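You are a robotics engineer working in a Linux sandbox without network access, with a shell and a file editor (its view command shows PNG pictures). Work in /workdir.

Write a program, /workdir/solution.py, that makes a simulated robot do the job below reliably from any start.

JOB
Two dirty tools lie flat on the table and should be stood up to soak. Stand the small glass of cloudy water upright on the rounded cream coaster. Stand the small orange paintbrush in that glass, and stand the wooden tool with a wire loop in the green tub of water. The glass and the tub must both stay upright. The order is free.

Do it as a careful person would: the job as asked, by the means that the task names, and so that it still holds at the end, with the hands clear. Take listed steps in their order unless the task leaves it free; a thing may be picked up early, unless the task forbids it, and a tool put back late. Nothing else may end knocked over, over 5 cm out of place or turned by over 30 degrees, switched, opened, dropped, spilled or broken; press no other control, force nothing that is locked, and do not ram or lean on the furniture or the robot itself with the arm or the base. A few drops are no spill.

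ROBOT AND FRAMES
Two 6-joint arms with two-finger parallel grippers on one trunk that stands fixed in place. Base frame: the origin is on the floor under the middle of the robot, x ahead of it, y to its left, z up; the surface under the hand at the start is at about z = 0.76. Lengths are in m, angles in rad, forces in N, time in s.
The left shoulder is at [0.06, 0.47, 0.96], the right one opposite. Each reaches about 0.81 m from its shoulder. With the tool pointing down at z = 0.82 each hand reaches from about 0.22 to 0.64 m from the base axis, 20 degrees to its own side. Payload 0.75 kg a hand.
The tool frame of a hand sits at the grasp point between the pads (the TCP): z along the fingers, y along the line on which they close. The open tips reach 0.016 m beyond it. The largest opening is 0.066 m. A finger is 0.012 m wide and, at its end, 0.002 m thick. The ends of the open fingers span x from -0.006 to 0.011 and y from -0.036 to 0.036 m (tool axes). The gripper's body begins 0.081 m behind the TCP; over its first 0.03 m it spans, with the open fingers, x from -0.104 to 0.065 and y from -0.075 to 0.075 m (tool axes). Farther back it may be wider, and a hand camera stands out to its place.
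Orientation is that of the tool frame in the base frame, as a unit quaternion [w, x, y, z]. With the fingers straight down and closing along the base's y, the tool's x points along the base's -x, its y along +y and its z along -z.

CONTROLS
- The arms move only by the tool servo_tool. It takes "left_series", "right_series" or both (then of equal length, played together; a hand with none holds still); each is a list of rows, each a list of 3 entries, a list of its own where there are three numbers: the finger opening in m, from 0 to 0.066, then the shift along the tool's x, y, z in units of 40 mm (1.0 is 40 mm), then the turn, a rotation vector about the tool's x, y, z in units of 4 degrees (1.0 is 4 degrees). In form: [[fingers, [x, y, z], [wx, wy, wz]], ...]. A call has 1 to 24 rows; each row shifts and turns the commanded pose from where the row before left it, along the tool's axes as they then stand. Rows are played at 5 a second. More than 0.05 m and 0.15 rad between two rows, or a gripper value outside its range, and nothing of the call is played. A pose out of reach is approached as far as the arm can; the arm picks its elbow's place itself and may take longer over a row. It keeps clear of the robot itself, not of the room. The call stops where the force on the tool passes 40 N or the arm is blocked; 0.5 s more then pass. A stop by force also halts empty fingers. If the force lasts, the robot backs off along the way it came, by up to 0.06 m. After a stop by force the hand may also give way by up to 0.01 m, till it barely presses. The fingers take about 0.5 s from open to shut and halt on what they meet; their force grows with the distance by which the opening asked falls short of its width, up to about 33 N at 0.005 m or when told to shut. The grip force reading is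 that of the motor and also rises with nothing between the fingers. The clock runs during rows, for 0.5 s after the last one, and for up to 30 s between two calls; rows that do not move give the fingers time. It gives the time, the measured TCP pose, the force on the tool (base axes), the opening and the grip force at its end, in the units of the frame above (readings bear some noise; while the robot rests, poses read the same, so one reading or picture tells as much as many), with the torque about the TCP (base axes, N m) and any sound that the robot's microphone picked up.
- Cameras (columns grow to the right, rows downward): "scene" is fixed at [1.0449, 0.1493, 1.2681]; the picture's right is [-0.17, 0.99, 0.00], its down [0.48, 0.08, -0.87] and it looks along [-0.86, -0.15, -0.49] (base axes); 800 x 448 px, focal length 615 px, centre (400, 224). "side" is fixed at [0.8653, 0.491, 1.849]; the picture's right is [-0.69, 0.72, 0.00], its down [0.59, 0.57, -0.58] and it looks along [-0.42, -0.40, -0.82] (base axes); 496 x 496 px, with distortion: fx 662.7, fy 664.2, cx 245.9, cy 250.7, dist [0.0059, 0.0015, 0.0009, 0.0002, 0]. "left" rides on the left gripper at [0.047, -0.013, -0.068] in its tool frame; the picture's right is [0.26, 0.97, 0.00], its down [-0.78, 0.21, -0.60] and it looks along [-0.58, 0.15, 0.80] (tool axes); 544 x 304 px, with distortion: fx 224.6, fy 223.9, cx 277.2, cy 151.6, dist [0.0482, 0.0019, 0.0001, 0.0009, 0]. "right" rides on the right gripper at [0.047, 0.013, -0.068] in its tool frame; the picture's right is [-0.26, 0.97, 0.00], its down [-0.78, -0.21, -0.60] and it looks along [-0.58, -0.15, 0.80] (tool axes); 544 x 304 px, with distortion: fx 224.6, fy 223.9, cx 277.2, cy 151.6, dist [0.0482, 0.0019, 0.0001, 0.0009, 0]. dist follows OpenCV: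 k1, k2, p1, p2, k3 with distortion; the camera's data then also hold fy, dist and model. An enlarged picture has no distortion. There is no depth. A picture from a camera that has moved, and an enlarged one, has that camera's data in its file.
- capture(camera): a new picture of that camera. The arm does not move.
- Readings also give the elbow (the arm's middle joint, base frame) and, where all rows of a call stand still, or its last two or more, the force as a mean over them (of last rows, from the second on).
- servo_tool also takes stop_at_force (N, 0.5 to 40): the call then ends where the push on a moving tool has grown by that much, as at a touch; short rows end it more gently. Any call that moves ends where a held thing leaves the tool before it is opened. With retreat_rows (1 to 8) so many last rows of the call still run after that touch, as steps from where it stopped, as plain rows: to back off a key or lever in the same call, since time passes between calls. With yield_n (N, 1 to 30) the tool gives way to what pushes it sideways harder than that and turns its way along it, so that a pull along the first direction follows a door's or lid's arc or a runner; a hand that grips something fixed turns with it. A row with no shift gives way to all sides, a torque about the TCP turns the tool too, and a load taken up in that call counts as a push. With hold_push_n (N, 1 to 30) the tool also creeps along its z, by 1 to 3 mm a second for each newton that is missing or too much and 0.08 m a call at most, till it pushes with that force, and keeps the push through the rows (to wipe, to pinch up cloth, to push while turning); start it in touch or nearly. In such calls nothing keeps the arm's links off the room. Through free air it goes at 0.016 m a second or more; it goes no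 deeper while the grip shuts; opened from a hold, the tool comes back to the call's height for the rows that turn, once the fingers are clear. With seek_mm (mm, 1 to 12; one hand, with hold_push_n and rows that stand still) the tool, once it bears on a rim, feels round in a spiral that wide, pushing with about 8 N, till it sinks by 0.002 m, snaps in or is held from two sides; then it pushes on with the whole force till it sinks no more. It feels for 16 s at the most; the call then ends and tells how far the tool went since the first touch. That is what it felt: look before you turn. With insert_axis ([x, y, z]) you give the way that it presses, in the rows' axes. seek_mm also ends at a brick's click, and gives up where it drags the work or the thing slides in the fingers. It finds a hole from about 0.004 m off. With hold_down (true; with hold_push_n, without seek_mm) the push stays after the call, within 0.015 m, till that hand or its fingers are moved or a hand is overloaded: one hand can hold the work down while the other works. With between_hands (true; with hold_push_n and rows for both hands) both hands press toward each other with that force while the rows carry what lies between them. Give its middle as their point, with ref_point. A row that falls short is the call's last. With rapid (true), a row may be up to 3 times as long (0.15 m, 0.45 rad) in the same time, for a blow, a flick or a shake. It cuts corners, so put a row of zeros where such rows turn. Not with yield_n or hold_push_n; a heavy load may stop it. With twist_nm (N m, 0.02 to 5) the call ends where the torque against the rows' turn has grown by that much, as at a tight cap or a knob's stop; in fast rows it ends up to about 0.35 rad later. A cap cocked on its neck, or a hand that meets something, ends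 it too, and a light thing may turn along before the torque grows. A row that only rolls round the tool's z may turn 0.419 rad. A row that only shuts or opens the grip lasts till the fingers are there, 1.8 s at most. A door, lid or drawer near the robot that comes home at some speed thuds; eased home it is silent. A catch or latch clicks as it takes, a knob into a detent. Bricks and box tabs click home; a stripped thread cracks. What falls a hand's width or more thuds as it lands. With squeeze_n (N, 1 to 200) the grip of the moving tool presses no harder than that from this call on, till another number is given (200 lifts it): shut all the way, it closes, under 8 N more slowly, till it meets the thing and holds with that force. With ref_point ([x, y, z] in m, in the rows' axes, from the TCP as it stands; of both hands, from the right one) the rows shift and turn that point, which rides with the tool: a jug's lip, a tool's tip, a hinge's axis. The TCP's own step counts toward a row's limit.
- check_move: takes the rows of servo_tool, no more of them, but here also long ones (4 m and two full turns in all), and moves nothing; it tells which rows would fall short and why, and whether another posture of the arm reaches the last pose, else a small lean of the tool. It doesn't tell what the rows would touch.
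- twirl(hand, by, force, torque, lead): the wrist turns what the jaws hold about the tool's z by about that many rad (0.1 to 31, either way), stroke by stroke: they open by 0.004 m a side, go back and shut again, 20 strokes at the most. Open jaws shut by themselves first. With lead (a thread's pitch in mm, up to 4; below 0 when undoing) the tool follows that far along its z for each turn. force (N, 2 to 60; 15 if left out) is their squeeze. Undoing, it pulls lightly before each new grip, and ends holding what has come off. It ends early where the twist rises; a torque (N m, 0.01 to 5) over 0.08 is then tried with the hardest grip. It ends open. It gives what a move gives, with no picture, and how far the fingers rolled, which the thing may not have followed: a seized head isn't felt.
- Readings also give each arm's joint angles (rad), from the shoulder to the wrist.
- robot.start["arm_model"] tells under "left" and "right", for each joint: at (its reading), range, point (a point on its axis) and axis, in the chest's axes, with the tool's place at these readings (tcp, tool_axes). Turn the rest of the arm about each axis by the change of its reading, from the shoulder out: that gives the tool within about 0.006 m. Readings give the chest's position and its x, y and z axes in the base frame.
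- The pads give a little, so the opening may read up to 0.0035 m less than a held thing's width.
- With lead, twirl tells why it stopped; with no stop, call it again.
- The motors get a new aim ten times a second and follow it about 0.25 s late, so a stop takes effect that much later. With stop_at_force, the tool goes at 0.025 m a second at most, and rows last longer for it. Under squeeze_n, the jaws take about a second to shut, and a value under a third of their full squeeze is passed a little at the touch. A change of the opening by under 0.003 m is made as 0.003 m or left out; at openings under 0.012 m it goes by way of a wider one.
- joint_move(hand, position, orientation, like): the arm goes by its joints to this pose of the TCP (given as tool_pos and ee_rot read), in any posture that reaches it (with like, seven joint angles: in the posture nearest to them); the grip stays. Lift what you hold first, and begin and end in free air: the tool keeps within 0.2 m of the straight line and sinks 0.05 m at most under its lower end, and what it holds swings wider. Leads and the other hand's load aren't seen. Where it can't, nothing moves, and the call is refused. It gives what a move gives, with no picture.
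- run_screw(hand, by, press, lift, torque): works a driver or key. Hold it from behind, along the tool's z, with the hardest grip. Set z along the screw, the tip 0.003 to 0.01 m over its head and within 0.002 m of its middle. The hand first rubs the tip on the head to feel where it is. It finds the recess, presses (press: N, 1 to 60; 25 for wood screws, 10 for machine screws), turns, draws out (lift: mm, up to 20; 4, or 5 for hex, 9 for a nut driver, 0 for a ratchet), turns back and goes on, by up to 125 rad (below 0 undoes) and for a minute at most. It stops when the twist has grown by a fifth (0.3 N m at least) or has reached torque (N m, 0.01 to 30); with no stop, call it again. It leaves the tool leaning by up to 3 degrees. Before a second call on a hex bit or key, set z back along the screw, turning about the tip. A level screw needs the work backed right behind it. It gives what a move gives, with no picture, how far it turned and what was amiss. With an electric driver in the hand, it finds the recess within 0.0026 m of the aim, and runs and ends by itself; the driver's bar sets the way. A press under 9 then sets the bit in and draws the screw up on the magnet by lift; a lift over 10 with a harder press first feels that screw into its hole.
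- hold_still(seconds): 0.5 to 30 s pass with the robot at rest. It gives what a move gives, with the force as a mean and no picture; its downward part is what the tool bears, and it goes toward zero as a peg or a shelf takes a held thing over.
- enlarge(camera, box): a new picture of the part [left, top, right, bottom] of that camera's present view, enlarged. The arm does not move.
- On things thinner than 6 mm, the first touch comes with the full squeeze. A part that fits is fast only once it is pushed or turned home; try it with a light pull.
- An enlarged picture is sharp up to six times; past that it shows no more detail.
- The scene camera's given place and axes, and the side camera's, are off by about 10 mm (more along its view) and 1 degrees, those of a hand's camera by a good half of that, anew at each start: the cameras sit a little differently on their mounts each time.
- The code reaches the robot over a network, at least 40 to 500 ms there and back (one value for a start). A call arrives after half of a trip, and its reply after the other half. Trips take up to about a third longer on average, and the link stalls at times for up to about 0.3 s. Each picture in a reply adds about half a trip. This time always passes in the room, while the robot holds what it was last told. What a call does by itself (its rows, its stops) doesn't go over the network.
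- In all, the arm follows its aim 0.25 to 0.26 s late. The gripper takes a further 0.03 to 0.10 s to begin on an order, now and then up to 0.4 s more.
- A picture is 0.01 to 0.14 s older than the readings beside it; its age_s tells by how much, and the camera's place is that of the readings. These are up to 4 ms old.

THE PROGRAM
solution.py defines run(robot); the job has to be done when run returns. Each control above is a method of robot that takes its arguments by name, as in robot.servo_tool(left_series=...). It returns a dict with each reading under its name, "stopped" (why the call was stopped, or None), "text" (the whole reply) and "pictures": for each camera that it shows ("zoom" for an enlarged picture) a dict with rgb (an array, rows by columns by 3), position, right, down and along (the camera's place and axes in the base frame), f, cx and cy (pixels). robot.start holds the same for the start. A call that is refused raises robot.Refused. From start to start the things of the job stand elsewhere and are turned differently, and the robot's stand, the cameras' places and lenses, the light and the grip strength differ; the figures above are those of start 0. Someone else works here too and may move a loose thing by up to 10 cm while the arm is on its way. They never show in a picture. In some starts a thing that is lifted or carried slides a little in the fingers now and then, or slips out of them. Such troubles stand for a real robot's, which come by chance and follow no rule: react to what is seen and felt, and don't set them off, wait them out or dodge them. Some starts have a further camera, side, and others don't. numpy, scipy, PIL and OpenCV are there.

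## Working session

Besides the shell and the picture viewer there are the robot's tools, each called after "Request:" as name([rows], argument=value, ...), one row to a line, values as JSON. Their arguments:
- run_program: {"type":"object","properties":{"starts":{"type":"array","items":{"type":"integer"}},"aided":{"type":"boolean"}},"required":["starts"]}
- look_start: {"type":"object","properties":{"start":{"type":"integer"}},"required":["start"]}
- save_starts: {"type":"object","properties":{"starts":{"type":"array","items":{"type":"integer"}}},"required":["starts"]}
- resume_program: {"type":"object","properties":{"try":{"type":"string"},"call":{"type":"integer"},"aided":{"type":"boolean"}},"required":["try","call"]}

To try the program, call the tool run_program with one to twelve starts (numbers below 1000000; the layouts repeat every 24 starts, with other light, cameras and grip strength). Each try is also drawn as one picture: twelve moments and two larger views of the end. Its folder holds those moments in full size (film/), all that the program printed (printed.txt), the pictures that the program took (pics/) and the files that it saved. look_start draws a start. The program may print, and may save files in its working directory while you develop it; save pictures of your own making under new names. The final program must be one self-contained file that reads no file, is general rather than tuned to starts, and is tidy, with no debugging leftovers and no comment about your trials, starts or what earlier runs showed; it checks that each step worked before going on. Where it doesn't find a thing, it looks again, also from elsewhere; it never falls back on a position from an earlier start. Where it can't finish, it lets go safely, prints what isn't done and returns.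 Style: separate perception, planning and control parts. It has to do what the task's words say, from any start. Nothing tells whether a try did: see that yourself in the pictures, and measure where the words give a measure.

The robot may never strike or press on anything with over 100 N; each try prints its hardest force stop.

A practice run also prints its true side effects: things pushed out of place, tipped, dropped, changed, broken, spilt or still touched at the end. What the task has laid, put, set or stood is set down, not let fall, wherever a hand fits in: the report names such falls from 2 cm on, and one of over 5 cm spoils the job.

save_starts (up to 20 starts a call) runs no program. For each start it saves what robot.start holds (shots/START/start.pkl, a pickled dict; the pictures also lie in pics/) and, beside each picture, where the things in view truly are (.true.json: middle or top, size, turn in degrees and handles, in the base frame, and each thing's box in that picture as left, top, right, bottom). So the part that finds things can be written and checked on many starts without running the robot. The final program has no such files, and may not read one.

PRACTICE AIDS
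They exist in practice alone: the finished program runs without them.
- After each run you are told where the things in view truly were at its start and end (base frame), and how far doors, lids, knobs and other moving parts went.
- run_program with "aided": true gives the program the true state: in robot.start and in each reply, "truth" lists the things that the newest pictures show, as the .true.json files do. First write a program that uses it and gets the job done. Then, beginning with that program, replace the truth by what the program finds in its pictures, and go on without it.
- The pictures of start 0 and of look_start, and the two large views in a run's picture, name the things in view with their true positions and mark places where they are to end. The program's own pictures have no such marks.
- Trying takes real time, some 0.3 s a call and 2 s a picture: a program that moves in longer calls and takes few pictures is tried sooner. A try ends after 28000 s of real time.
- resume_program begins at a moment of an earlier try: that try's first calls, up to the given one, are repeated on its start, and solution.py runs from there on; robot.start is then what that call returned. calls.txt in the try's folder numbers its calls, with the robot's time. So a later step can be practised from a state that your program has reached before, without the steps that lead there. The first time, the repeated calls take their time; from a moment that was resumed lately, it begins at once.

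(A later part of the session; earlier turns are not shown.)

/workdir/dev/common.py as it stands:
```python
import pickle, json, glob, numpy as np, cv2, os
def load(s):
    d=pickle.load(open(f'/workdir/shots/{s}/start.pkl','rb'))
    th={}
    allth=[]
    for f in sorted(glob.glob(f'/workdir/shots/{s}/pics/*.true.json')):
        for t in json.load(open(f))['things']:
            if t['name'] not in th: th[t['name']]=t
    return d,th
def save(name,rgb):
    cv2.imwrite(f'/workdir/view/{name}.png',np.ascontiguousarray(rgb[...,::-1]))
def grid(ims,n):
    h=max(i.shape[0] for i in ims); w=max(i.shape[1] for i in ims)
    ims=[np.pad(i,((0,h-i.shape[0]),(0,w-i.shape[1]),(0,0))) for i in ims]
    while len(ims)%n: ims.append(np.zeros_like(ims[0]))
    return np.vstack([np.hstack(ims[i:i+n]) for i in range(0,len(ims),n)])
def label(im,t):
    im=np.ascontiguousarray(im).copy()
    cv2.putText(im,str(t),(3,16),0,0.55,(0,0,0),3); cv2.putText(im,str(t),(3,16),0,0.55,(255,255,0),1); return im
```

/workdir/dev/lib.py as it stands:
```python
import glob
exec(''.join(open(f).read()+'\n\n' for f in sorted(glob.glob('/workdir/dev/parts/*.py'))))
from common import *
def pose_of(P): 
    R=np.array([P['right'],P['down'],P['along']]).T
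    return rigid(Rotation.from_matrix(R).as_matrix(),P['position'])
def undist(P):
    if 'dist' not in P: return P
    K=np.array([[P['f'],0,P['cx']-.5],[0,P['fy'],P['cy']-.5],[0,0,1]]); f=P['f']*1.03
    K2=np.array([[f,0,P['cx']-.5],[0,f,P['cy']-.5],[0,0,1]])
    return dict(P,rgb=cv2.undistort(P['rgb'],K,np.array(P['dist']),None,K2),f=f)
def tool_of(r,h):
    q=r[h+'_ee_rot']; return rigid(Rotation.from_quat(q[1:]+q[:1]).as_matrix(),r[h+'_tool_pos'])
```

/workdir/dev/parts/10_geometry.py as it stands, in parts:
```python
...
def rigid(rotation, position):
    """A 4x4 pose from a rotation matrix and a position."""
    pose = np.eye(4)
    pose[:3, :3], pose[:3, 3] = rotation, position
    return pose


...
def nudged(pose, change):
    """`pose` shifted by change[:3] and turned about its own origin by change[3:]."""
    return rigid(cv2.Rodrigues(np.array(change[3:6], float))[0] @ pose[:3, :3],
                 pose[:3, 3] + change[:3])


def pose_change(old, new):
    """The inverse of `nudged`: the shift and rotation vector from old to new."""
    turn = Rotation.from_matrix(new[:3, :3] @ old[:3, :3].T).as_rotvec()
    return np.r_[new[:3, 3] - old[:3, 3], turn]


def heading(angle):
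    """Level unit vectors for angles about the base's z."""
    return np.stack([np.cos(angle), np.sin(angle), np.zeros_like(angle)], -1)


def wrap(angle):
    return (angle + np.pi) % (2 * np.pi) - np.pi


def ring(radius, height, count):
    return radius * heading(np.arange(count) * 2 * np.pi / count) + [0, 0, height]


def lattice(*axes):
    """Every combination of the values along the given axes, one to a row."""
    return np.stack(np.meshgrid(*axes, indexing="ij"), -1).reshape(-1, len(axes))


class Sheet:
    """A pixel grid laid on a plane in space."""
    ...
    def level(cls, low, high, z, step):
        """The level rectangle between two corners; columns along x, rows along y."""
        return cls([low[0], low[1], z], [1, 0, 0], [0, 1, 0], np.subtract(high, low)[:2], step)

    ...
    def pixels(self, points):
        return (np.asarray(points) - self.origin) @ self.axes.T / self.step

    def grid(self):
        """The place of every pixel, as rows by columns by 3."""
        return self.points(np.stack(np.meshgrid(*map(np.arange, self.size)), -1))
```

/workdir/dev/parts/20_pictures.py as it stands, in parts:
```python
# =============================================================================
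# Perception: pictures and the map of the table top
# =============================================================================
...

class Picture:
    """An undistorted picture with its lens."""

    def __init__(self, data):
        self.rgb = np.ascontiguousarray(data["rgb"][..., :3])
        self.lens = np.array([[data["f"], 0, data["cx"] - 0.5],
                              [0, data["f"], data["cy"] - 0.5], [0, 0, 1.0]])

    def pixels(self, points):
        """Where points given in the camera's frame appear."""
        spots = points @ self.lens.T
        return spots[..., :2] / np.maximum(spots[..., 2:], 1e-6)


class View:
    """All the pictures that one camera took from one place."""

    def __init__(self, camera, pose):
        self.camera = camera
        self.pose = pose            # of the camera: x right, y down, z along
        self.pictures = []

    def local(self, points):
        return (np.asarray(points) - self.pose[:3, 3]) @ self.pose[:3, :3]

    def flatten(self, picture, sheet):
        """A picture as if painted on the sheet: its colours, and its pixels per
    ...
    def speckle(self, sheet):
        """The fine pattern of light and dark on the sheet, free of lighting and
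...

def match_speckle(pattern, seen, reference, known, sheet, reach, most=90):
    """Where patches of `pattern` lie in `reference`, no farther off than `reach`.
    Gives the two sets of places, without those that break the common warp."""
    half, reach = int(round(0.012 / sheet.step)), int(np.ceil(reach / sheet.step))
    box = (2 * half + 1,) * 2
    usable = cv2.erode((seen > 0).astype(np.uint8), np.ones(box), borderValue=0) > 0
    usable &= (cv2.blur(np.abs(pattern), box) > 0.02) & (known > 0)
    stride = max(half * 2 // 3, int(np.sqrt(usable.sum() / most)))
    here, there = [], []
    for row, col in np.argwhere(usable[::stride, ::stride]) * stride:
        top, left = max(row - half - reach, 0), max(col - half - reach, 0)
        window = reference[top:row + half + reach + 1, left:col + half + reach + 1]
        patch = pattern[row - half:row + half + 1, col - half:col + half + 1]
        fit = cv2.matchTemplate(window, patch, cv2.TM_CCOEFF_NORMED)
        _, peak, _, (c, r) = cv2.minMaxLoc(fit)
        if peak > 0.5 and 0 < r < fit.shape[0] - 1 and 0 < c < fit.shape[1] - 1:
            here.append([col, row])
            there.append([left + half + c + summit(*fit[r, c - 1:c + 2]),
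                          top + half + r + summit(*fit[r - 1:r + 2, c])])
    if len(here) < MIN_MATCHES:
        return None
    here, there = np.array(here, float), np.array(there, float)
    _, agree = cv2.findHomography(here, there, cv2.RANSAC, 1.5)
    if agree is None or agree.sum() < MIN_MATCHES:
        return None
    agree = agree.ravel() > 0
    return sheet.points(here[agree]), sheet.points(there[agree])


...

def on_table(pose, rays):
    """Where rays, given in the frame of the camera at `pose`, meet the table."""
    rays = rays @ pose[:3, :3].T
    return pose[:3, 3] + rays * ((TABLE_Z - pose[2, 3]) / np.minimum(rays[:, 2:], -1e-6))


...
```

```bash
cd /workdir/dev; cat > parts/00_header.py <<'E'
import cv2
import numpy as np
from scipy import ndimage
from scipy.optimize import least_squares
from scipy.spatial.transform import Rotation

SIDES = ("left", "right")
TABLE_Z = 0.76
AREA_LOW, AREA_HIGH = np.array([0.16, -0.44]), np.array([0.80, 0.40])
WIDE_OPEN = 0.066
MIN_DETAIL = 250
MIN_MATCHES = 10


class Setback(Exception):
    """A step did not work; the robot has to look again and plan anew."""
E
cat >> parts/10_geometry.py <<'E'


def about(axis, angles):
    """Rotation matrices about the base's y (axis 1) or z (axis 2)."""
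    angles = np.asarray(angles, float)
    i, j = (axis + 1) % 3, (axis + 2) % 3
    matrix = np.zeros(angles.shape + (3, 3))
    matrix[..., axis, axis] = 1
    matrix[..., i, i] = matrix[..., j, j] = np.cos(angles)
    matrix[..., j, i], matrix[..., i, j] = np.sin(angles), -np.sin(angles)
    return matrix


def stance_axes(stance):
    """The tool's axes for stances. A stance is (x, y, z, azimuth, tilt): the jaws
    close along a level line, the hand's camera faces the azimuth, and the fingers
    lean that way from straight down by the tilt."""
    stance = np.asarray(stance)
    return about(2, stance[..., 3]) @ about(1, np.pi - stance[..., 4])


def stance_pose(stance):
    return rigid(stance_axes(stance), stance[:3])


class Kinematics:
    """One arm: a turret, a shoulder, an elbow and a spherical wrist."""

    REAL_JOINTS = [0, 1, 3, 4, 5, 6]

    def __init__(self, model, chest):
        points, angles = np.array(model["point"]), model["at"]
        self.sense = np.sign(model["axis"][0][2])
        self.shoulder = points[1] + np.round(chest, 3)
        upper = points[3] - points[1]
        self.upper = np.linalg.norm(upper)
        self.crook = np.arctan2(np.hypot(*upper[:2]), upper[2]) - angles[1]
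        self.fore = np.linalg.norm(points[5] - points[3])
        self.hand = np.linalg.norm(model["tcp"] - points[5])
        self.limits = np.array(model["range"])[self.REAL_JOINTS]
        # One posture throughout: the elbow bent and up, the wrist never straight or flipped.
        self.limits[2, 0], self.limits[3], self.limits[4, 0] = self.crook + 0.2, (-1.9, 1.9), 0.2

    def chain(self, joints):
        """The elbow, the wrist and the tool's axes for joint angles."""
        turret, lift, bend, roll, pitch, twist = np.moveaxis(np.asarray(joints), -1, 0)
        plane = about(2, self.sense * turret)
        elbow = self.shoulder + self.upper * (plane @ about(1, lift + self.crook))[..., 2]
        forearm = plane @ about(1, lift + bend)
        axes = forearm @ about(2, self.sense * roll) @ about(1, pitch) @ about(2, self.sense * twist)
        return elbow, elbow + self.fore * forearm[..., 2], axes

    def pose(self, joints):
        _, wrist, axes = self.chain(joints)
        return rigid(axes, wrist + self.hand * axes[:, 2])

    def joints(self, stances):
        """The joint angles for stances, and by how much they stay inside their limits."""
        stances = np.asarray(stances, float)
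        axes = stance_axes(stances)
        x, y, z = np.moveaxis(stances[..., :3] - self.hand * axes[..., 2] - self.shoulder, -1, 0)
        cosine = (x * x + y * y + z * z - self.upper ** 2 - self.fore ** 2) / (2 * self.upper * self.fore)
        bend = np.arccos(np.clip(cosine, -1, 1))
        lift = (np.arctan2(np.hypot(x, y), z)
                - np.arctan2(self.fore * np.sin(bend), self.upper + self.fore * np.cos(bend)))
        turret = np.arctan2(y, x)
        rest = np.swapaxes(about(2, turret) @ about(1, lift + bend), -1, -2) @ axes
        joints = np.stack([self.sense * turret, lift - self.crook, bend + self.crook,
                           self.sense * np.arctan2(rest[..., 1, 2], rest[..., 0, 2]),
                           np.arccos(np.clip(rest[..., 2, 2], -1, 1)),
                           self.sense * np.arctan2(rest[..., 2, 1], -rest[..., 2, 0])], -1)
        return joints, np.minimum(joints - self.limits[:, 0], self.limits[:, 1] - joints).min(-1)

    def bearing(self, points):
        """The azimuth of points as seen from the shoulder."""
        offset = np.asarray(points)[..., :2] - self.shoulder[:2]
        return np.arctan2(offset[..., 1], offset[..., 0])

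    def unwound(self, stances):
        """Stances with their azimuth within half a turn of the arm's own direction,
        so that going evenly from one to another never overwinds the wrist."""
        stances = np.array(stances, float)
        bearing = self.bearing(stances)
        stances[..., 3] = bearing + wrap(stances[..., 3] - bearing)
        return stances
E
python3 - <<'E'
import re
p='/workdir/dev/parts/20_pictures.py'
s=open(p).read()
s=s.replace("# Perception: pictures and the map of the table top","# Perception: pictures, and calibration on the speckle of the table top")
s=s.replace('''    def __init__(self, camera, pose):
        self.camera = camera
        self.pose = pose            # of the camera: x right, y down, z along
        self.pictures = []
''','''    def __init__(self, camera, told, joints):
        self.camera = camera
        self.told = told            # the camera's pose by the readings: x right, y down, z along
        self.pose = told            # its true pose, as far as known
        self.joints = joints        # the readings of both arms
        self.pictures = []
''')
i=s.index('def on_table')
s=s[:i]+'''class Calibration:
    """What the readings miss: the zero of each joint, how each camera sits on its
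    mount, and the robot's height over the table."""

    JOINT_SPREAD = [0.006, 0.006, 0.008, 0.04, 0.04, 0.04]
    HAND_CAMERA_SPREAD = [0.005] * 3 + [0.006] * 3
    FIXED_CAMERA_SPREAD = [0.012] * 3 + [0.015] * 3

    def __init__(self, kinematics, cameras):
        self.kinematics = kinematics
        spreads = {("joints", side): self.JOINT_SPREAD for side in SIDES}
        for camera in cameras:
            spreads["mount", camera] = self.HAND_CAMERA_SPREAD if camera in SIDES else self.FIXED_CAMERA_SPREAD
        self.rows = {key: row for row, key in enumerate(spreads)}
        self.spread = np.r_[np.ravel(list(spreads.values())), 0.005]
        self.values = np.zeros_like(self.spread)

    def _part(self, kind, name):
        return self.values[:-1].reshape(-1, 6)[self.rows[kind, name]]

    def true_joints(self, side, readings):
        return readings + self._part("joints", side)

    def tool_pose(self, side, readings):
        pose = self.kinematics[side].pose(self.true_joints(side, readings))
        pose[2, 3] += self.values[-1]
        return pose

    def readings_for(self, side, stances):
        """What the joints read when the tool truly is at these stances."""
        joints, _ = self.kinematics[side].joints(np.asarray(stances) - [0, 0, self.values[-1], 0, 0])
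        return joints - self._part("joints", side)

    def camera_pose(self, view):
        pose = view.told @ nudged(np.eye(4), self._part("mount", view.camera))
        if view.camera in SIDES:
            readings = view.joints[view.camera]
            told_tool = self.kinematics[view.camera].pose(readings)
            pose = self.tool_pose(view.camera, readings) @ np.linalg.inv(told_tool) @ pose
        return pose

    def fit(self, views):
        """Adjusts everything until the views agree on the table's speckle. Gives the
        number of views of each camera that took part, and the angle left over."""
        for step, reach in ((0.002, 0.06), (0.001, 0.006)):
            links = self._link(views, Sheet.level(AREA_LOW, AREA_HIGH, TABLE_Z, step), reach)
            if not links:
                return {}, np.inf
            seer, other, ray, other_ray = (np.concatenate(part) for part in zip(*links))

            def misfit(values):
                self.values = values
                poses = np.array([self.camera_pose(view) for view in views])
                sight = np.einsum("nij,nj->ni", poses[other, :3, :3], other_ray)
                eye = poses[other, :3, 3]
                spots = eye + sight * (TABLE_Z - eye[:, 2:]) / np.minimum(sight[:, 2:], -1e-6)
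                again = np.einsum("nji,nj->ni", poses[seer, :3, :3], spots - poses[seer, :3, 3])
                return np.r_[(unit(again) - ray).ravel() / 0.002, values / self.spread]

            for loss in ("soft_l1", "cauchy"):
                result = least_squares(misfit, self.values, x_scale=self.spread, loss=loss, max_nfev=8)
                self.values = result.x
            for view in views:
                view.pose = self.camera_pose(view)
        errors = 0.002 * np.linalg.norm(result.fun[:3 * len(ray)].reshape(-1, 3), axis=1)
        cameras = [views[index].camera for index in np.unique(seer[errors < 0.002])]
        return {camera: cameras.count(camera) for camera in cameras}, np.median(errors)

    @staticmethod
    def _link(views, sheet, reach):
        """Pairs of rays with which two views see the same spot of the table."""
        speckles = [view.speckle(sheet) for view in views]
        links = []
        for i in range(len(views)):
            for j in range(i):
                spots = match_speckle(*speckles[i], *speckles[j], sheet, reach)
                if spots:
                    first, second = np.full(len(spots[0]), i), np.full(len(spots[0]), j)
                    rays = unit(views[i].local(spots[0])), unit(views[j].local(spots[1]))
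                    links += [(first, second, *rays), (second, first, *rays[::-1])]
        return links
'''
s=s.replace("sheet, reach, most=90)","sheet, reach, most=40)")
open(p,'w').write(s)
p='/workdir/dev/parts/10_geometry.py'
s=open(p).read()
s=s.replace('''def heading(angle):''','''def unit(vectors):
    return vectors / np.linalg.norm(vectors, axis=-1, keepdims=True)


def heading(angle):''')
open(p,'w').write(s)
E
cat > parts/60_control.py <<'E'
# =============================================================================
# Control
# =============================================================================

class Arm:
    """Moves one arm through true stances, allowing for its calibration and friction."""

    # How far a joint's aim must lead it to move it toward larger or smaller angles.
    LEAD_UP = np.array([0.002, 0.009, 0.007, 0.003, 0.002, 0.004])
    LEAD_DOWN = np.array([-0.001, -0.020, -0.007, -0.005, -0.007, -0.002])
    ROWS_PER_CALL = 24

    def __init__(self, rig, side):
        self.rig, self.side = rig, side
        self.kinematics = rig.kinematics[side]
        self.opening = rig.reply[f"{side}_gripper_width"]
        self.aim = self.readings
        self.lead = np.zeros(6)

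    @property
    def readings(self):
        return np.array(self.rig.reply[f"{self.side}_joint angles"])[Kinematics.REAL_JOINTS]

    @property
    def pose(self):
        return self.rig.calibration.tool_pose(self.side, self.readings)

    @property
    def stance(self):
        pose = self.pose
        azimuth = np.arctan2(-pose[0, 1], pose[1, 1])
        tilt = np.arctan2(pose[:3, 2] @ heading(azimuth), -pose[2, 2])
        return self.kinematics.unwound([*pose[:3, 3], azimuth, tilt])

    @property
    def width(self):
        return self.rig.reply[f"{self.side}_gripper_width"]

    def follow(self, route, pace=1.0, opening=None):
        """Goes through the stances of `route` in turn, easing in and out."""
        self.opening = self.opening if opening is None else opening
        corners = np.array([self.stance, *self.kinematics.unwound(route)])
        legs = np.diff(corners, axis=0)
        rows = np.maximum(np.linalg.norm(legs[:, :3], axis=1) / 0.022,
                          np.linalg.norm(legs[:, 3:], axis=1) / 0.085) / pace
        reached = np.r_[0, np.cumsum(rows + 1e-9)]
        calls = int(np.ceil(reached[-1] / (self.ROWS_PER_CALL - 4)))
        length = reached[-1] / calls
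        count = int(np.ceil(length)) + (3 if length > 2 else 1)
        speeds = np.minimum(np.minimum(np.arange(count) + 1, count - np.arange(count)), 2.5)
        for call in range(calls):
            marks = length * (call + np.cumsum(speeds) / speeds.sum())
            stances = np.stack([np.interp(marks, reached, column) for column in corners.T], 1)
            self._play(self._aims(stances))

    def settle(self, stance, tolerance=0.0012):
        """Corrects what friction left of the way to `stance`."""
        for _ in range(4):
            if np.linalg.norm(self.pose[:3, 3] - stance[:3]) < tolerance:
                return
            self._play(self._aims([stance]) * 2)

    def grip(self, opening, **options):
        self.opening = opening
        self._play([self.aim] * 3, **options)

    def _aims(self, stances):
        """Joint aims that bring the tool to each stance despite the joints' friction."""
        at, aims = self.readings, []
        lead = self.aim - at
        for wanted in self.rig.calibration.readings_for(self.side, stances):
            up, down = wanted - at > 0.0008, wanted - at < -0.0008
            lead = np.where(up, np.maximum(lead, self.LEAD_UP), lead)
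            lead = np.where(down, np.minimum(lead, self.LEAD_DOWN), lead)
            lead = np.clip(lead, 2 * self.LEAD_DOWN - 0.01, 2 * self.LEAD_UP + 0.01)
            at = np.where(up | down, wanted, at)
            aims.append(wanted + lead)
        return aims

    def _play(self, aims, **options):
        rows, before = [], self.kinematics.pose(self.aim)
        for aim in aims:
            after = self.kinematics.pose(aim)
            step = pose_change(np.eye(4), np.linalg.inv(before) @ after)
            rows.append([float(self.opening), (step[:3] / 0.04).tolist(), (np.degrees(step[3:]) / 4).tolist()])
            before = after
        reply = self.rig.call("servo_tool", **{f"{self.side}_series": rows}, **options)
        self.aim = self.readings if reply["stopped"] else aims[-1]
        if reply["stopped"]:
            raise Setback(f"the {self.side} arm stopped: {reply['stopped']}")


class Rig:
    """The robot: its two arms, its cameras and their calibration."""

    def __init__(self, robot):
        self.robot, self.reply = robot, robot.start
        self.lenses = robot.start["pictures"]
        self.fixed_cameras = [name for name in self.lenses if name not in SIDES]
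        self.kinematics = {side: Kinematics(robot.start["arm_model"][side], robot.start["chest position"])
                           for side in SIDES}
        self.calibration = Calibration(self.kinematics, self.lenses)
        self.arms = {side: Arm(self, side) for side in SIDES}
        self.mounts = {side: np.linalg.inv(self.arms[side].pose) @ told_pose(self.lenses[side]) for side in SIDES}

    def call(self, control, **arguments):
        self.reply = getattr(self.robot, control)(**arguments)
        return self.reply

    def look(self, camera, points, detail):
        """A view of as many of the points as the camera can see, enlarged to about
        `detail` pixels per metre and cut into several pictures if need be."""
        joints = {side: arm.readings for side, arm in self.arms.items()}
        lens = self.lenses[camera]
        told = (self.kinematics[camera].pose(joints[camera]) @ self.mounts[camera]
                if camera in SIDES else told_pose(lens))
        view = View(camera, told, joints)
        view.pose = self.calibration.camera_pose(view)
        for box in zoom_boxes(lens, view.local(points), detail):
            data = self.robot.enlarge(camera=camera, box=box)["pictures"]["zoom"]
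            view.pictures.append(Picture(data))
            view.told = told_pose(data)
        view.pose = self.calibration.camera_pose(view)
        return view
E
python3 - <<'E'
p='/workdir/dev/parts/20_pictures.py'
s=open(p).read()
s=s.replace('''class Picture:
''','''def told_pose(data):
    """The pose of a camera as its picture's data give it."""
    axes = np.array([data["right"], data["down"], data["along"]]).T
    return rigid(Rotation.from_matrix(axes).as_matrix(), data["position"])


def zoom_boxes(lens, points, detail):
    """Overlapping parts of a camera's view that, enlarged, show the points (given in
    its frame) with about `detail` pixels per metre."""
    size = np.array(lens["rgb"].shape[1::-1], float)
    points = points[points[:, 2] > 0.02]
    spots = lens["f"] * points[:, :2] / points[:, 2:] + [lens["cx"], lens["cy"]]
    shown = ((spots > 0) & (spots < size)).all(1)
    if shown.sum() < 3:
        return []
    low, high = np.maximum(spots[shown].min(0) - 4, 0), np.minimum(spots[shown].max(0) + 4, size)
    tile = size / np.clip(detail * np.median(points[shown, 2]) / lens["f"], 1, 6)
    counts = np.maximum(np.ceil((high - low) / tile - 0.25), 1).astype(int)
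    tile = (high - low) / (counts - 0.15 * (counts - 1))
    corners = low + 0.85 * tile * lattice(range(counts[0]), range(counts[1]))
    return [[*corner.tolist(), *np.minimum(corner + tile, size).tolist()] for corner in corners
            if ((spots[shown] > corner) & (spots[shown] < corner + tile)).all(1).any()]


class Picture:
''')
open(p,'w').write(s)
E
cat > recorder.py <<'E'


import pickle as _pickle, time as _time
class Recorder:
    def __init__(s,robot):
        s.robot=robot; s.start=robot.start; s.Refused=robot.Refused; s.log=[('start',{},robot.start)]
    def __getattr__(s,name):
        def f(**k):
            r=getattr(s.robot,name)(**k); s.log.append((name,k,r))
            if 'truth' in r: s.truth.update({t['name']:t for t in r['truth']})
            return r
        return f
    truth={}
NOTES=[]
def note(*a): NOTES.append(' '.join(np.array2string(x,precision=4,suppress_small=True,max_line_width=200) if isinstance(x,np.ndarray) else ('%.4f'%x if isinstance(x,float) else str(x)) for x in a))
def pack(views):
    return [dict(camera=v.camera,told=v.told,pose=v.pose,joints=v.joints,pics=[(cv2.imencode('.png',p.rgb)[1],p.lens) for p in v.pictures]) for v in views]
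def dump(name,x): _pickle.dump(x,open(name,'wb'))
E
cat > e4.py <<'E'
SURVEY=[(0.30,0.10,1.02,10,-14),(0.30,-0.03,0.99,-60,-20),(0.42,0.10,1.02,5,-5),(0.50,0.10,0.99,-30,22),(0.46,0.05,0.98,-140,10),(0.44,0.16,1.0,-170,-12),(0.33,0.14,0.98,-80,25)]
def run(robot):
    robot=Recorder(robot); robot.truth.update({t['name']:t for t in robot.start.get('truth',[])}); rig=Rig(robot)
    area=np.c_[lattice(np.linspace(0.2,0.74,19),np.linspace(-0.38,0.32,24)),np.full(19*24,TABLE_Z)]
    mir=lambda side,s:np.array([s[0],s[1],s[2],np.radians(s[3]),np.radians(s[4])])*([1,1,1,1,1] if side=='left' else [1,-1,1,-1,1])
    HOME=(0.32,0.38,1.08,-30,0)
    for side,arm in rig.arms.items(): arm.follow([mir(side,HOME)])
    views=[rig.look(c,area,1700) for c in rig.fixed_cameras]; lag=[]
    for side,arm in rig.arms.items():
        for s in SURVEY:
            s=mir(side,s); q0=arm.readings; arm.follow([s]); q1=arm.readings; rig.call('hold_still',seconds=0.5)
            note(side,arm.kinematics.joints(s)[1],(arm.stance-s)[:3]*1e3,(arm.readings-q1)*1e3)
            views.append(rig.look(side,area,1200))
        arm.follow([mir(side,HOME)])
    t=_time.time(); note(rig.calibration.fit(views),_time.time()-t)
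    note(rig.calibration.values[:-1].reshape(-1,6)*1e3,rig.calibration.values[-1])
    dump('views.pkl',dict(views=pack(views),truth=dict(robot.truth),start={k:v for k,v in robot.start.items()},values=rig.calibration.values))
    rng=np.random.default_rng(1)
    for side,arm in rig.arms.items():
        arm.follow([mir(side,SURVEY[0])])
        for i in range(8):
            while True:
                s=mir(side,[rng.uniform(0.3,0.55),rng.uniform(-0.05,0.2),0.94,rng.uniform(-150,50),rng.uniform(-25,45)])
                way=np.linspace(arm.stance,s+[0,0,0.05,0,0],12)
                if arm.kinematics.joints(np.r_[way,[s]])[1].min()>0.08: break
            arm.follow([s+[0,0,0.05,0,0]]); e0=(arm.stance-s)[:3]*1e3-[0,0,50]
            a0=arm.aim; q0=arm.readings
            arm.follow([s],pace=0.5); e1=(arm.stance-s)[:3]*1e3; lag.append((side,q0,arm.readings,arm.aim)); n=len(robot.log)
            arm.settle(s); e2=(arm.stance-s)[:3]*1e3; n=len(robot.log)-n
            rig.call('hold_still',seconds=3); e3=(arm.stance-s)[:3]*1e3
            note(side,e0.round(1),e1.round(1),n,e2.round(1),e3.round(1),np.degrees(arm.stance-s)[3:].round(1))
            q0=arm.readings; arm.follow([s+[0,0,0.04,0,0]],pace=0.5); lag.append((side,q0,arm.readings,arm.aim))
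        arm.follow([mir(side,SURVEY[0]),mir(side,HOME)])
    dump('lag.pkl',lag); open('notes.txt','w').write('\n'.join(NOTES))
E
cat > build.sh <<'E'
#!/bin/bash
# build.sh [extra files]: parts + extras -> solution.py
cd /workdir/dev; python3 - "$@" <<'P'
import sys,glob
open('/workdir/solution.py','w').write('\n\n\n'.join(open(f).read().strip('\n') for f in sorted(glob.glob('parts/*.py'))+sys.argv[1:])+'\n')
P
python3 -m py_compile /workdir/solution.py; rm -rf /workdir/__pycache__
E
chmod +x build.sh; ./build.sh recorder.py e4.py; python3 - <<'E'
from lib import *
d,_=load(0)
for side in SIDES:
    k=Kinematics(d['arm_model'][side],d['chest position']); q=np.array(d[side+'_joint angles'])[k.REAL_JOINTS]
    print(k.shoulder,k.upper,k.crook,k.fore,k.hand,pose_change(k.pose(q),tool_of(d,side)).round(4))
    for s in [(0.30,0.10,1.02,10,-14),(0.30,-0.03,0.99,-60,-20),(0.42,0.10,1.02,5,-5),(0.50,0.10,0.99,-30,22),(0.46,0.05,0.98,-140,10),(0.44,0.16,1.0,-170,-12),(0.33,0.14,0.98,-80,25),(0.32,0.38,1.08,-30,0)]:
        s=np.array([s[0],s[1],s[2],np.radians(s[3]),np.radians(s[4])])*([1,1,1,1,1] if side=='left' else [1,-1,1,-1,1])
        q,m=k.joints(s); print(q.round(2),m.round(2),np.abs(pose_change(k.pose(q),stance_pose(s))).max().round(5))
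E
```

```text
[0.06 0.47 0.96] 0.30583670479522235 0.19592249094099717 0.3000227158066535 0.19971775083852714 [ 0.0001  0.0002  0.0002 -0.0015 -0.0027  0.001 ]
[0.9  0.36 1.23 0.22 1.67 1.08] 0.53 0.0
[1.11 1.04 0.2  0.03 2.26 0.08] -0.2 0.04563
[0.77 0.67 0.69 0.07 1.83 0.88] 0.29 0.0
[ 0.73  0.52  1.1  -0.08  1.15  0.22] 0.7 0.0
[ 0.75  1.02  0.2   0.19  1.94 -1.63] -0.2 0.01118
[ 0.75  0.37  1.27 -0.17  1.37 -2.19] 0.83 0.0
[ 0.77  0.04  1.86  0.32  0.91 -0.78] 0.71 0.0
[ 0.33 -0.28  1.8   0.    1.62 -0.19] 0.58 0.0
[ 0.06 -0.47  0.96] 0.3058651500253012 0.19592589149532974 0.3000438301315326 0.1997164239615761 [-0.0001 -0.0001 -0.0004 -0.0011  0.0008  0.    ]
[0.9  0.36 1.23 0.22 1.67 1.08] 0.53 0.0
[1.11 1.04 0.2  0.03 2.26 0.08] -0.2 0.04559
[0.77 0.67 0.69 0.07 1.83 0.88] 0.29 0.0
[ 0.73  0.52  1.1  -0.08  1.15  0.22] 0.7 0.0
[ 0.75  1.02  0.2   0.19  1.94 -1.63] -0.2 0.01114
[ 0.75  0.37  1.27 -0.17  1.37 -2.19] 0.83 0.0
[ 0.77  0.04  1.86  0.32  0.91 -0.78] 0.71 0.0
[ 0.33 -0.28  1.8   0.    1.62 -0.19] 0.58 0.0
```

```bash
cd /workdir/dev; sed -i 's/^SURVEY=.*/SURVEY=[(0.28,0.10,1.02,10,-14),(0.41,0.10,1.02,25,-5),(0.50,0.10,0.99,-20,18),(0.46,0.12,0.98,-120,12),(0.44,0.14,1.0,-175,-15),(0.30,0.08,0.99,-85,-8),(0.36,0.2,0.98,-55,28)]/' e4.py; ./build.sh recorder.py e4.py; python3 - <<'E'
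from lib import *
exec([l for l in open('e4.py') if l.startswith('SURVEY')][0])
d,_=load(0); k=Kinematics(d['arm_model']['left'],d['chest position'])
S=np.array([(0.32,0.38,1.08,-30,0)]+SURVEY+[(0.32,0.38,1.08,-30,0)]); S[:,3:]=np.radians(S[:,3:])
print([k.joints(np.linspace(a,b,20))[1].min().round(2) for a,b in zip(S,S[1:])])
E
```

```text
[np.float64(0.56), np.float64(0.43), np.float64(0.37), np.float64(0.52), np.float64(0.48), np.float64(0.55), np.float64(0.54), np.float64(0.54)]
```

Request:
run_program(starts=[3], aided=true)

```text
start 3: the program crashed; ended at 0 s after 1 calls; force stops 0; side effects: none; picture: runs/006_start3/film.png
truly, at the start (base frame, m): small glass middle [0.482, -0.057, 0.785], turned -53.0 degrees; round clay coaster middle [0.34, 0.113, 0.764], turned 82.0 degrees; small paintbrush middle [0.389, 0.011, 0.762], turned 90.0 degrees; wire loop tool middle [0.303, -0.042, 0.766], turned 31.0 degrees; clay reclaim tub middle [0.565, 0.13, 0.793], turned 137.0 degrees; clear plastic film middle [0.338, 0.251, 0.773], its own corners [[0.254, 0.321, 0.76], [0.241, 0.201, 0.76], [0.422, 0.181, 0.76], [0.436, 0.298, 0.76]], 99% lying open; clear parts tray middle [0.336, 0.245, 0.769], turned -90.0 degrees; instruction leaflet middle [0.327, 0.239, 0.76], its own corners [[0.238, 0.297, 0.76], [0.258, 0.159, 0.76], [0.416, 0.182, 0.76], [0.396, 0.32, 0.76]], 100% lying open; lid middle [0.622, 0.259, 0.88], turned -96.0 degrees
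truly, at the end (base frame, m): small glass middle [0.482, -0.057, 0.785], turned -53.0 degrees; round clay coaster middle [0.34, 0.113, 0.764], turned 82.0 degrees; small paintbrush middle [0.389, 0.011, 0.762], turned 90.0 degrees; wire loop tool middle [0.303, -0.042, 0.766], turned 31.0 degrees; clay reclaim tub middle [0.565, 0.13, 0.793], turned 137.0 degrees; clear plastic film middle [0.338, 0.251, 0.773], its own corners [[0.254, 0.321, 0.76], [0.241, 0.201, 0.76], [0.422, 0.181, 0.76], [0.436, 0.298, 0.76]], 99% lying open; clear parts tray middle [0.336, 0.245, 0.769], turned -90.0 degrees; instruction leaflet middle [0.327, 0.239, 0.76], its own corners [[0.238, 0.297, 0.76], [0.258, 0.159, 0.76], [0.416, 0.182, 0.76], [0.396, 0.32, 0.76]], 100% lying open; lid middle [0.622, 0.259, 0.88], turned -96.0 degrees
Traceback (most recent call last):
  File "solution.py", line 546, in run
    for side,arm in rig.arms.items(): arm.follow([mir(side,HOME)])
                                      ~~~~~~~~~~^^^^^^^^^^^^^^^^^^
  File "solution.py", line 449, in follow
    self._play(self._aims(stances))
    ~~~~~~~~~~^^^^^^^^^^^^^^^^^^^^^
  File "solution.py", line 482, in _play
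    reply = self.rig.call("servo_tool", **{f"{self.side}_series": rows}, **options)
  File "solution.py", line 502, in call
    self.reply = getattr(self.robot, control)(**arguments)
                 ~~~~~~~~~~~~~~~~~~~~~~~~~~~~^^^^^^^^^^^^^
  File "solution.py", line 528, in f
    r=getattr(s.robot,name)(**k); s.log.append((name,k,r))
Refused: 0.0661 is not a number from 0 to 0.066
```

```bash
cd /workdir; cat $(ls -d runs/*_start3 | tail -1)/notes.txt
```

```text
cat: runs/006_start3/notes.txt: No such file or directory
```

```bash
cd /workdir/dev; sed -i 's/self.opening = rig.reply\[f"{side}_gripper_width"\]/self.opening = WIDE_OPEN/' parts/60_control.py; ./build.sh recorder.py e4.py
```

```text
(no output)
```

Request:
run_program(starts=[3], aided=true)

```text
start 3: the program ran to its end; ended at 375 s after 224 calls; force stops 0; side effects: none; picture: runs/007_start3/film.png
truly, at the start (base frame, m): small glass middle [0.482, -0.057, 0.785], turned -53.0 degrees; round clay coaster middle [0.34, 0.113, 0.764], turned 82.0 degrees; small paintbrush middle [0.389, 0.011, 0.762], turned 90.0 degrees; wire loop tool middle [0.303, -0.042, 0.766], turned 31.0 degrees; clay reclaim tub middle [0.565, 0.13, 0.793], turned 137.0 degrees; clear plastic film middle [0.338, 0.251, 0.773], its own corners [[0.254, 0.321, 0.76], [0.241, 0.201, 0.76], [0.422, 0.181, 0.76], [0.436, 0.298, 0.76]], 99% lying open; clear parts tray middle [0.336, 0.245, 0.769], turned -90.0 degrees; instruction leaflet middle [0.327, 0.239, 0.76], its own corners [[0.238, 0.297, 0.76], [0.258, 0.159, 0.76], [0.416, 0.182, 0.76], [0.396, 0.32, 0.76]], 100% lying open; lid middle [0.622, 0.259, 0.88], turned -96.0 degrees
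truly, at the end (base frame, m): small glass middle [0.482, -0.057, 0.785], turned -53.0 degrees; round clay coaster middle [0.34, 0.113, 0.764], turned 82.0 degrees; small paintbrush middle [0.389, 0.011, 0.762], turned 90.0 degrees; wire loop tool middle [0.303, -0.042, 0.766], turned 31.0 degrees; clay reclaim tub middle [0.565, 0.13, 0.793], turned 137.0 degrees; wheel head middle [0.358, 0.596, 0.841], turned -90.0 degrees; wheel speed dial middle [0.362, 0.531, 0.799], turned to 0.0 degrees (shut 0.0, open 180.0); used paper towel middle [0.294, 0.447, 0.765], its own corners [[0.246, 0.477, 0.763], [0.292, 0.39, 0.765], [0.342, 0.416, 0.763], [0.297, 0.504, 0.764]], 100% lying open; used paper towel middle [0.285, 0.471, 0.77], its own corners [[0.24, 0.533, 0.769], [0.302, 0.395, 0.768], [0.329, 0.409, 0.771], [0.267, 0.547, 0.771]], 90% lying open; cardboard box middle [0.376, 0.536, 0.801], turned -71.0 degrees; splash pan middle [0.358, 0.596, 0.827], turned -79.0 degrees; clear plastic film middle [0.338, 0.251, 0.773], its own corners [[0.254, 0.321, 0.76], [0.241, 0.201, 0.76], [0.422, 0.181, 0.76], [0.436, 0.298, 0.76]], 99% lying open; vase shaping guide middle [0.316, 0.517, 0.767], turned -90.0 degrees; clear parts tray middle [0.336, 0.245, 0.769], turned -90.0 degrees; bowl shaping guide middle [0.331, 0.531, 0.767], turned -90.0 degrees; instruction leaflet middle [0.327, 0.239, 0.76], its own corners [[0.238, 0.297, 0.76], [0.258, 0.159, 0.76], [0.416, 0.182, 0.76], [0.396, 0.32, 0.76]], 100% lying open
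truly, parts that move: wheel speed dial turns from 0 (shut) to 180 (open) degrees: 0 at the start, 0 to 0 on the way, 0 at the end
```

```bash
cd /workdir; cat $(ls -d runs/*_start3 | tail -1)/notes.txt
```

```text
left 0.5611 [-0.9543  1.3402  1.0527] [ 0.  2. -5.  0.  0.  0.]
left 0.4245 [ 1.4407  0.0301 -0.9961] [-2.  2. -4.  0.  2.  0.]
left 0.5641 [ 0.102  -0.9793 -8.7715] [-2.  0.  0.  2.  0. -3.]
left 0.5153 [ 0.751  -0.7249  0.315 ] [ 0.  0.  0.  0.  0. -2.]
left 0.8264 [ 1.5464  0.0919 -4.3853] [ 0.  0.  0.  0.  0. -1.]
left 0.5582 [-0.5647 -2.0608 -3.614 ] [0. 0. 0. 0. 0. 2.]
left 0.5434 [-1.1748 -0.1036  2.8203] [-2. -1.  4.  2. -6.  0.]
right 0.5611 [-1.0788 -1.4831  0.4112] [ 0.  1. -2.  0.  0.  0.]
right 0.4248 [ 1.6389  1.0796 -0.5797] [-2.  4. -5.  0.  2.  0.]
right 0.5643 [-0.1954  2.0869 -5.3107] [ 0.  0.  2.  0. -2.  0.]
right 0.5155 [ 1.7742 -0.5717  0.208 ] [ 0.  0.  0. -2.  0.  0.]
right 0.8264 [ 0.6367  1.9879 -1.8978] [ 2. -3.  5. -2. -5. -2.]
right 0.5581 [ 0.8492  0.0565 -2.8424] [ 0. -1.  1.  0.  0.  0.]
right 0.5436 [-1.7735  0.655   3.5607] [-1. -2.  2.  3. -4. -2.]
({'scene': 1, 'side': 1, 'left': 7, 'right': 7}, np.float64(0.0006328772299919673)) 5.6111
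[[ -5.3356  -1.3679  -5.9316  22.5609 -17.261   61.1822]
 [ 10.4674  -2.4387   1.712  -37.5757 -18.7002  32.7071]
 [  6.1634  -5.3947  16.3367  10.3136   9.0394 -19.9832]
 [ -0.6774   1.3635  -6.549    6.2488  -4.8685  -1.422 ]
 [  5.2196   2.5931  -4.4556  10.553   -2.8392   4.4056]
 [  1.1954  -3.6044   1.2306   1.5673   7.9081  -4.6942]] -0.0021
left [-0.4 -0.1 -0.5] [ 0.3 -0.6 -1.3] 4 [ 0.7  1.4 -0.1] [1.  1.3 1.7] [0.1 0. ]
left [-1.3 -0.9  0.2] [ 2.1 -0.3  1. ] 4 [ 1.7  2.1 -0. ] [1.7 2.1 0.6] [ 0.1 -0.1]
left [ 1.8 -1.2 -3.8] [-0.5  0.7 -0.7] 0 [-0.5  0.7 -0.7] [-1.2  0.8 -2.2] [ 0.2 -0.1]
left [ 2.1 -0.2  1.1] [-0.2 -1.7  1.8] 4 [ 0.6 -0.  -1.1] [ 0.2  0.8 -1.3] [-0.  -0.1]
left [ 1.1  0.2 -7.6] [-0.2 -0.7  1. ] 4 [-0.7 -1.3 -0.5] [-0.6 -1.3  0.6] [0.1 0.2]
left [-0.3  1.   4.1] [ 1.3 -0.1  1.3] 4 [ 1.3 -0.6  0.9] [ 1.4 -0.7  1. ] [0.  0.3]
left [0.7 0.7 1.4] [-0.5 -1.5 -0.1] 4 [-1.3 -0.5 -1.2] [-2.4 -0.6 -1.6] [-0.1 -0.6]
left [ 1.8 -0.4  0.2] [-0.6 -3.1 -0. ] 4 [-1.1 -0.8  1.7] [-1.4 -0.5  2.1] [0.3 0.1]
right [ 1.4  1.  -1.1] [ 0.5  2.1 -1.2] 4 [-0.8  1.2  1. ] [-0.8  1.2  2.1] [-0.1 -0.2]
right [-0.1  1.4 -6.3] [-0.8  0.9 -1.4] 2 [ 0.2 -0.1 -0.6] [0.8 0.  1.3] [ 0.1 -0.1]
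right [-0.1  0.6  7.7] [-0.5  0.6  1.8] 2 [0.  0.6 0.5] [-0.1  0.4  1. ] [0.1 0.3]
right [ 0.1 -0.3 -0.2] [-1.7  0.1  0.1] 3 [-0.8  0.6 -0.1] [-1.3 -0.1  0.3] [-0. -0.]
right [0.9 0.6 1.2] [ 0.9  0.3 -4.3] 4 [1.4 0.4 0.2] [1.8 0.7 0.6] [0.1 0. ]
right [ 1.9 -0.2  0.4] [ 0.5  2.4 -0.3] 4 [-1.7 -0.7 -2. ] [-1.7 -1.  -0.3] [-0.  -0.4]
right [ 1.3  1.  -0.6] [1.4 0.2 0.6] 2 [0.4 0.9 0.5] [0.7 1.7 2.5] [-0.1  0.1]
right [-0.9  1.5  1.6] [0.9 1.7 0.9] 4 [ 0.3 -0.2  0.8] [ 0.1 -0.4  1.4] [-0.1 -0.1]
```

```bash
cd /workdir/dev; cat >> lib.py <<'E'
def unpack(vs):
    out=[]
    for d in vs:
        v=View(d['camera'],d['told'],d['joints']); v.pose=d['pose']
        for png,lens in d['pics']:
            p=Picture.__new__(Picture); p.rgb=cv2.imdecode(png,1); p.lens=lens; v.pictures.append(p)
        out.append(v)
    return out
def latest(s,name='views.pkl'): return sorted(glob.glob(f'/workdir/runs/*_start{s}/{name}'))[-1]
def loadviews(s):
    D=pickle.load(open(latest(s),'rb')); return unpack(D['views']),D
def flat(v,sheet):
    out=np.zeros(sheet.size[::-1]+(3,),np.float32); best=np.zeros(sheet.size[::-1],np.float32)
    for p in v.pictures:
        c,d=v.flatten(p,sheet); b=d>best; out[b]=c[b]; best[b]=d[b]
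    return out.astype(np.uint8),best
E
cat > a4.py <<'E'
from lib import *
vs,D=loadviews(3); T=D['truth']; print([(v.camera,len(v.pictures)) for v in vs])
ims=[]
for n,L,z in(('small paintbrush',0.12,0.7625),('wire loop tool',0.17,0.766)):
    t=T[n]; d=heading(np.radians(t['yaw'])); e=heading(np.radians(t['yaw']+90)); c=np.array(t['centre']); c[2]=z
    sh=Sheet(c-d*0.085-e*0.015,d,e,(0.17,0.03),0.0002)
    fl=sorted([flat(v,sh) for v in vs],key=lambda x:-(x[1]*(x[0].mean(2)>50)).mean())
    for im,_ in fl[:2]:
        im=im.copy()
        for k in range(-80,81,10): cv2.line(im,(425+k*5,0),(425+k*5,14 if k else 30),(255,0,255),1)
        cv2.line(im,(0,75),(30,75),(255,0,255),1); ims.append(im)
A=grid(ims,2)
ims=[]
for n,r,h in(('small glass',0.0225,0.05),('clay reclaim tub',0.045,0.065)):
  for v in vs[:2]:
    c=np.array(T[n]['centre']); c[2]=0.76; d=c-v.pose[:3,3]; d[2]=0; d=unit(d); e=np.cross(d,[0,0,1]); a=unit(c-v.pose[:3,3]); dn=np.cross(a,e); s=r*3.6
    sh=Sheet(c+[0,0,h/2]-e*s/2-dn*s/2,e,dn,(s,s),s/425); im,_=flat(v,sh); im=im.copy()
    for rr,z in((r,h),(r*0.9,0)):
        P=c+ring(rr,z,24); o=v.pose[:3,3]; Q=o+(P-o)*((c+[0,0,h/2]-o)@a/((P-o)@a))[:,None]
        for p in sh.pixels(Q): cv2.circle(im,tuple(int(round(x)) for x in p),1,(255,0,0),-1)
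    ims.append(im)
B=grid(ims,4)
ims=[]
for v in vs[:2]:
    P=D['start']['pictures'][v.camera]; P=undist(P); p=Picture(P); im=(255*(p.rgb/255)**0.6).astype(np.uint8)
    for x,z,col in((0.16,0.833,(255,0,0)),(0.16,0.79,(0,255,0))):
        for q in p.pixels(v.local([[x,y,z] for y in np.arange(-0.6,0.61,0.05)])): cv2.circle(im,tuple(int(round(x)) for x in q),2,col,-1)
    ims.append(im)
save('t',grid([A,B,grid(ims,2)],1)[np.r_[0:300,496:496+425,992:992+496]])
E
python3 a4.py
```

```text
[('scene', 4), ('side', 4), ('left', 4), ('left', 4), ('left', 2), ('left', 4), ('left', 4), ('left', 4), ('left', 4), ('right', 4), ('right', 4), ('right', 2), ('right', 4), ('right', 4), ('right', 4), ('right', 4)]
```

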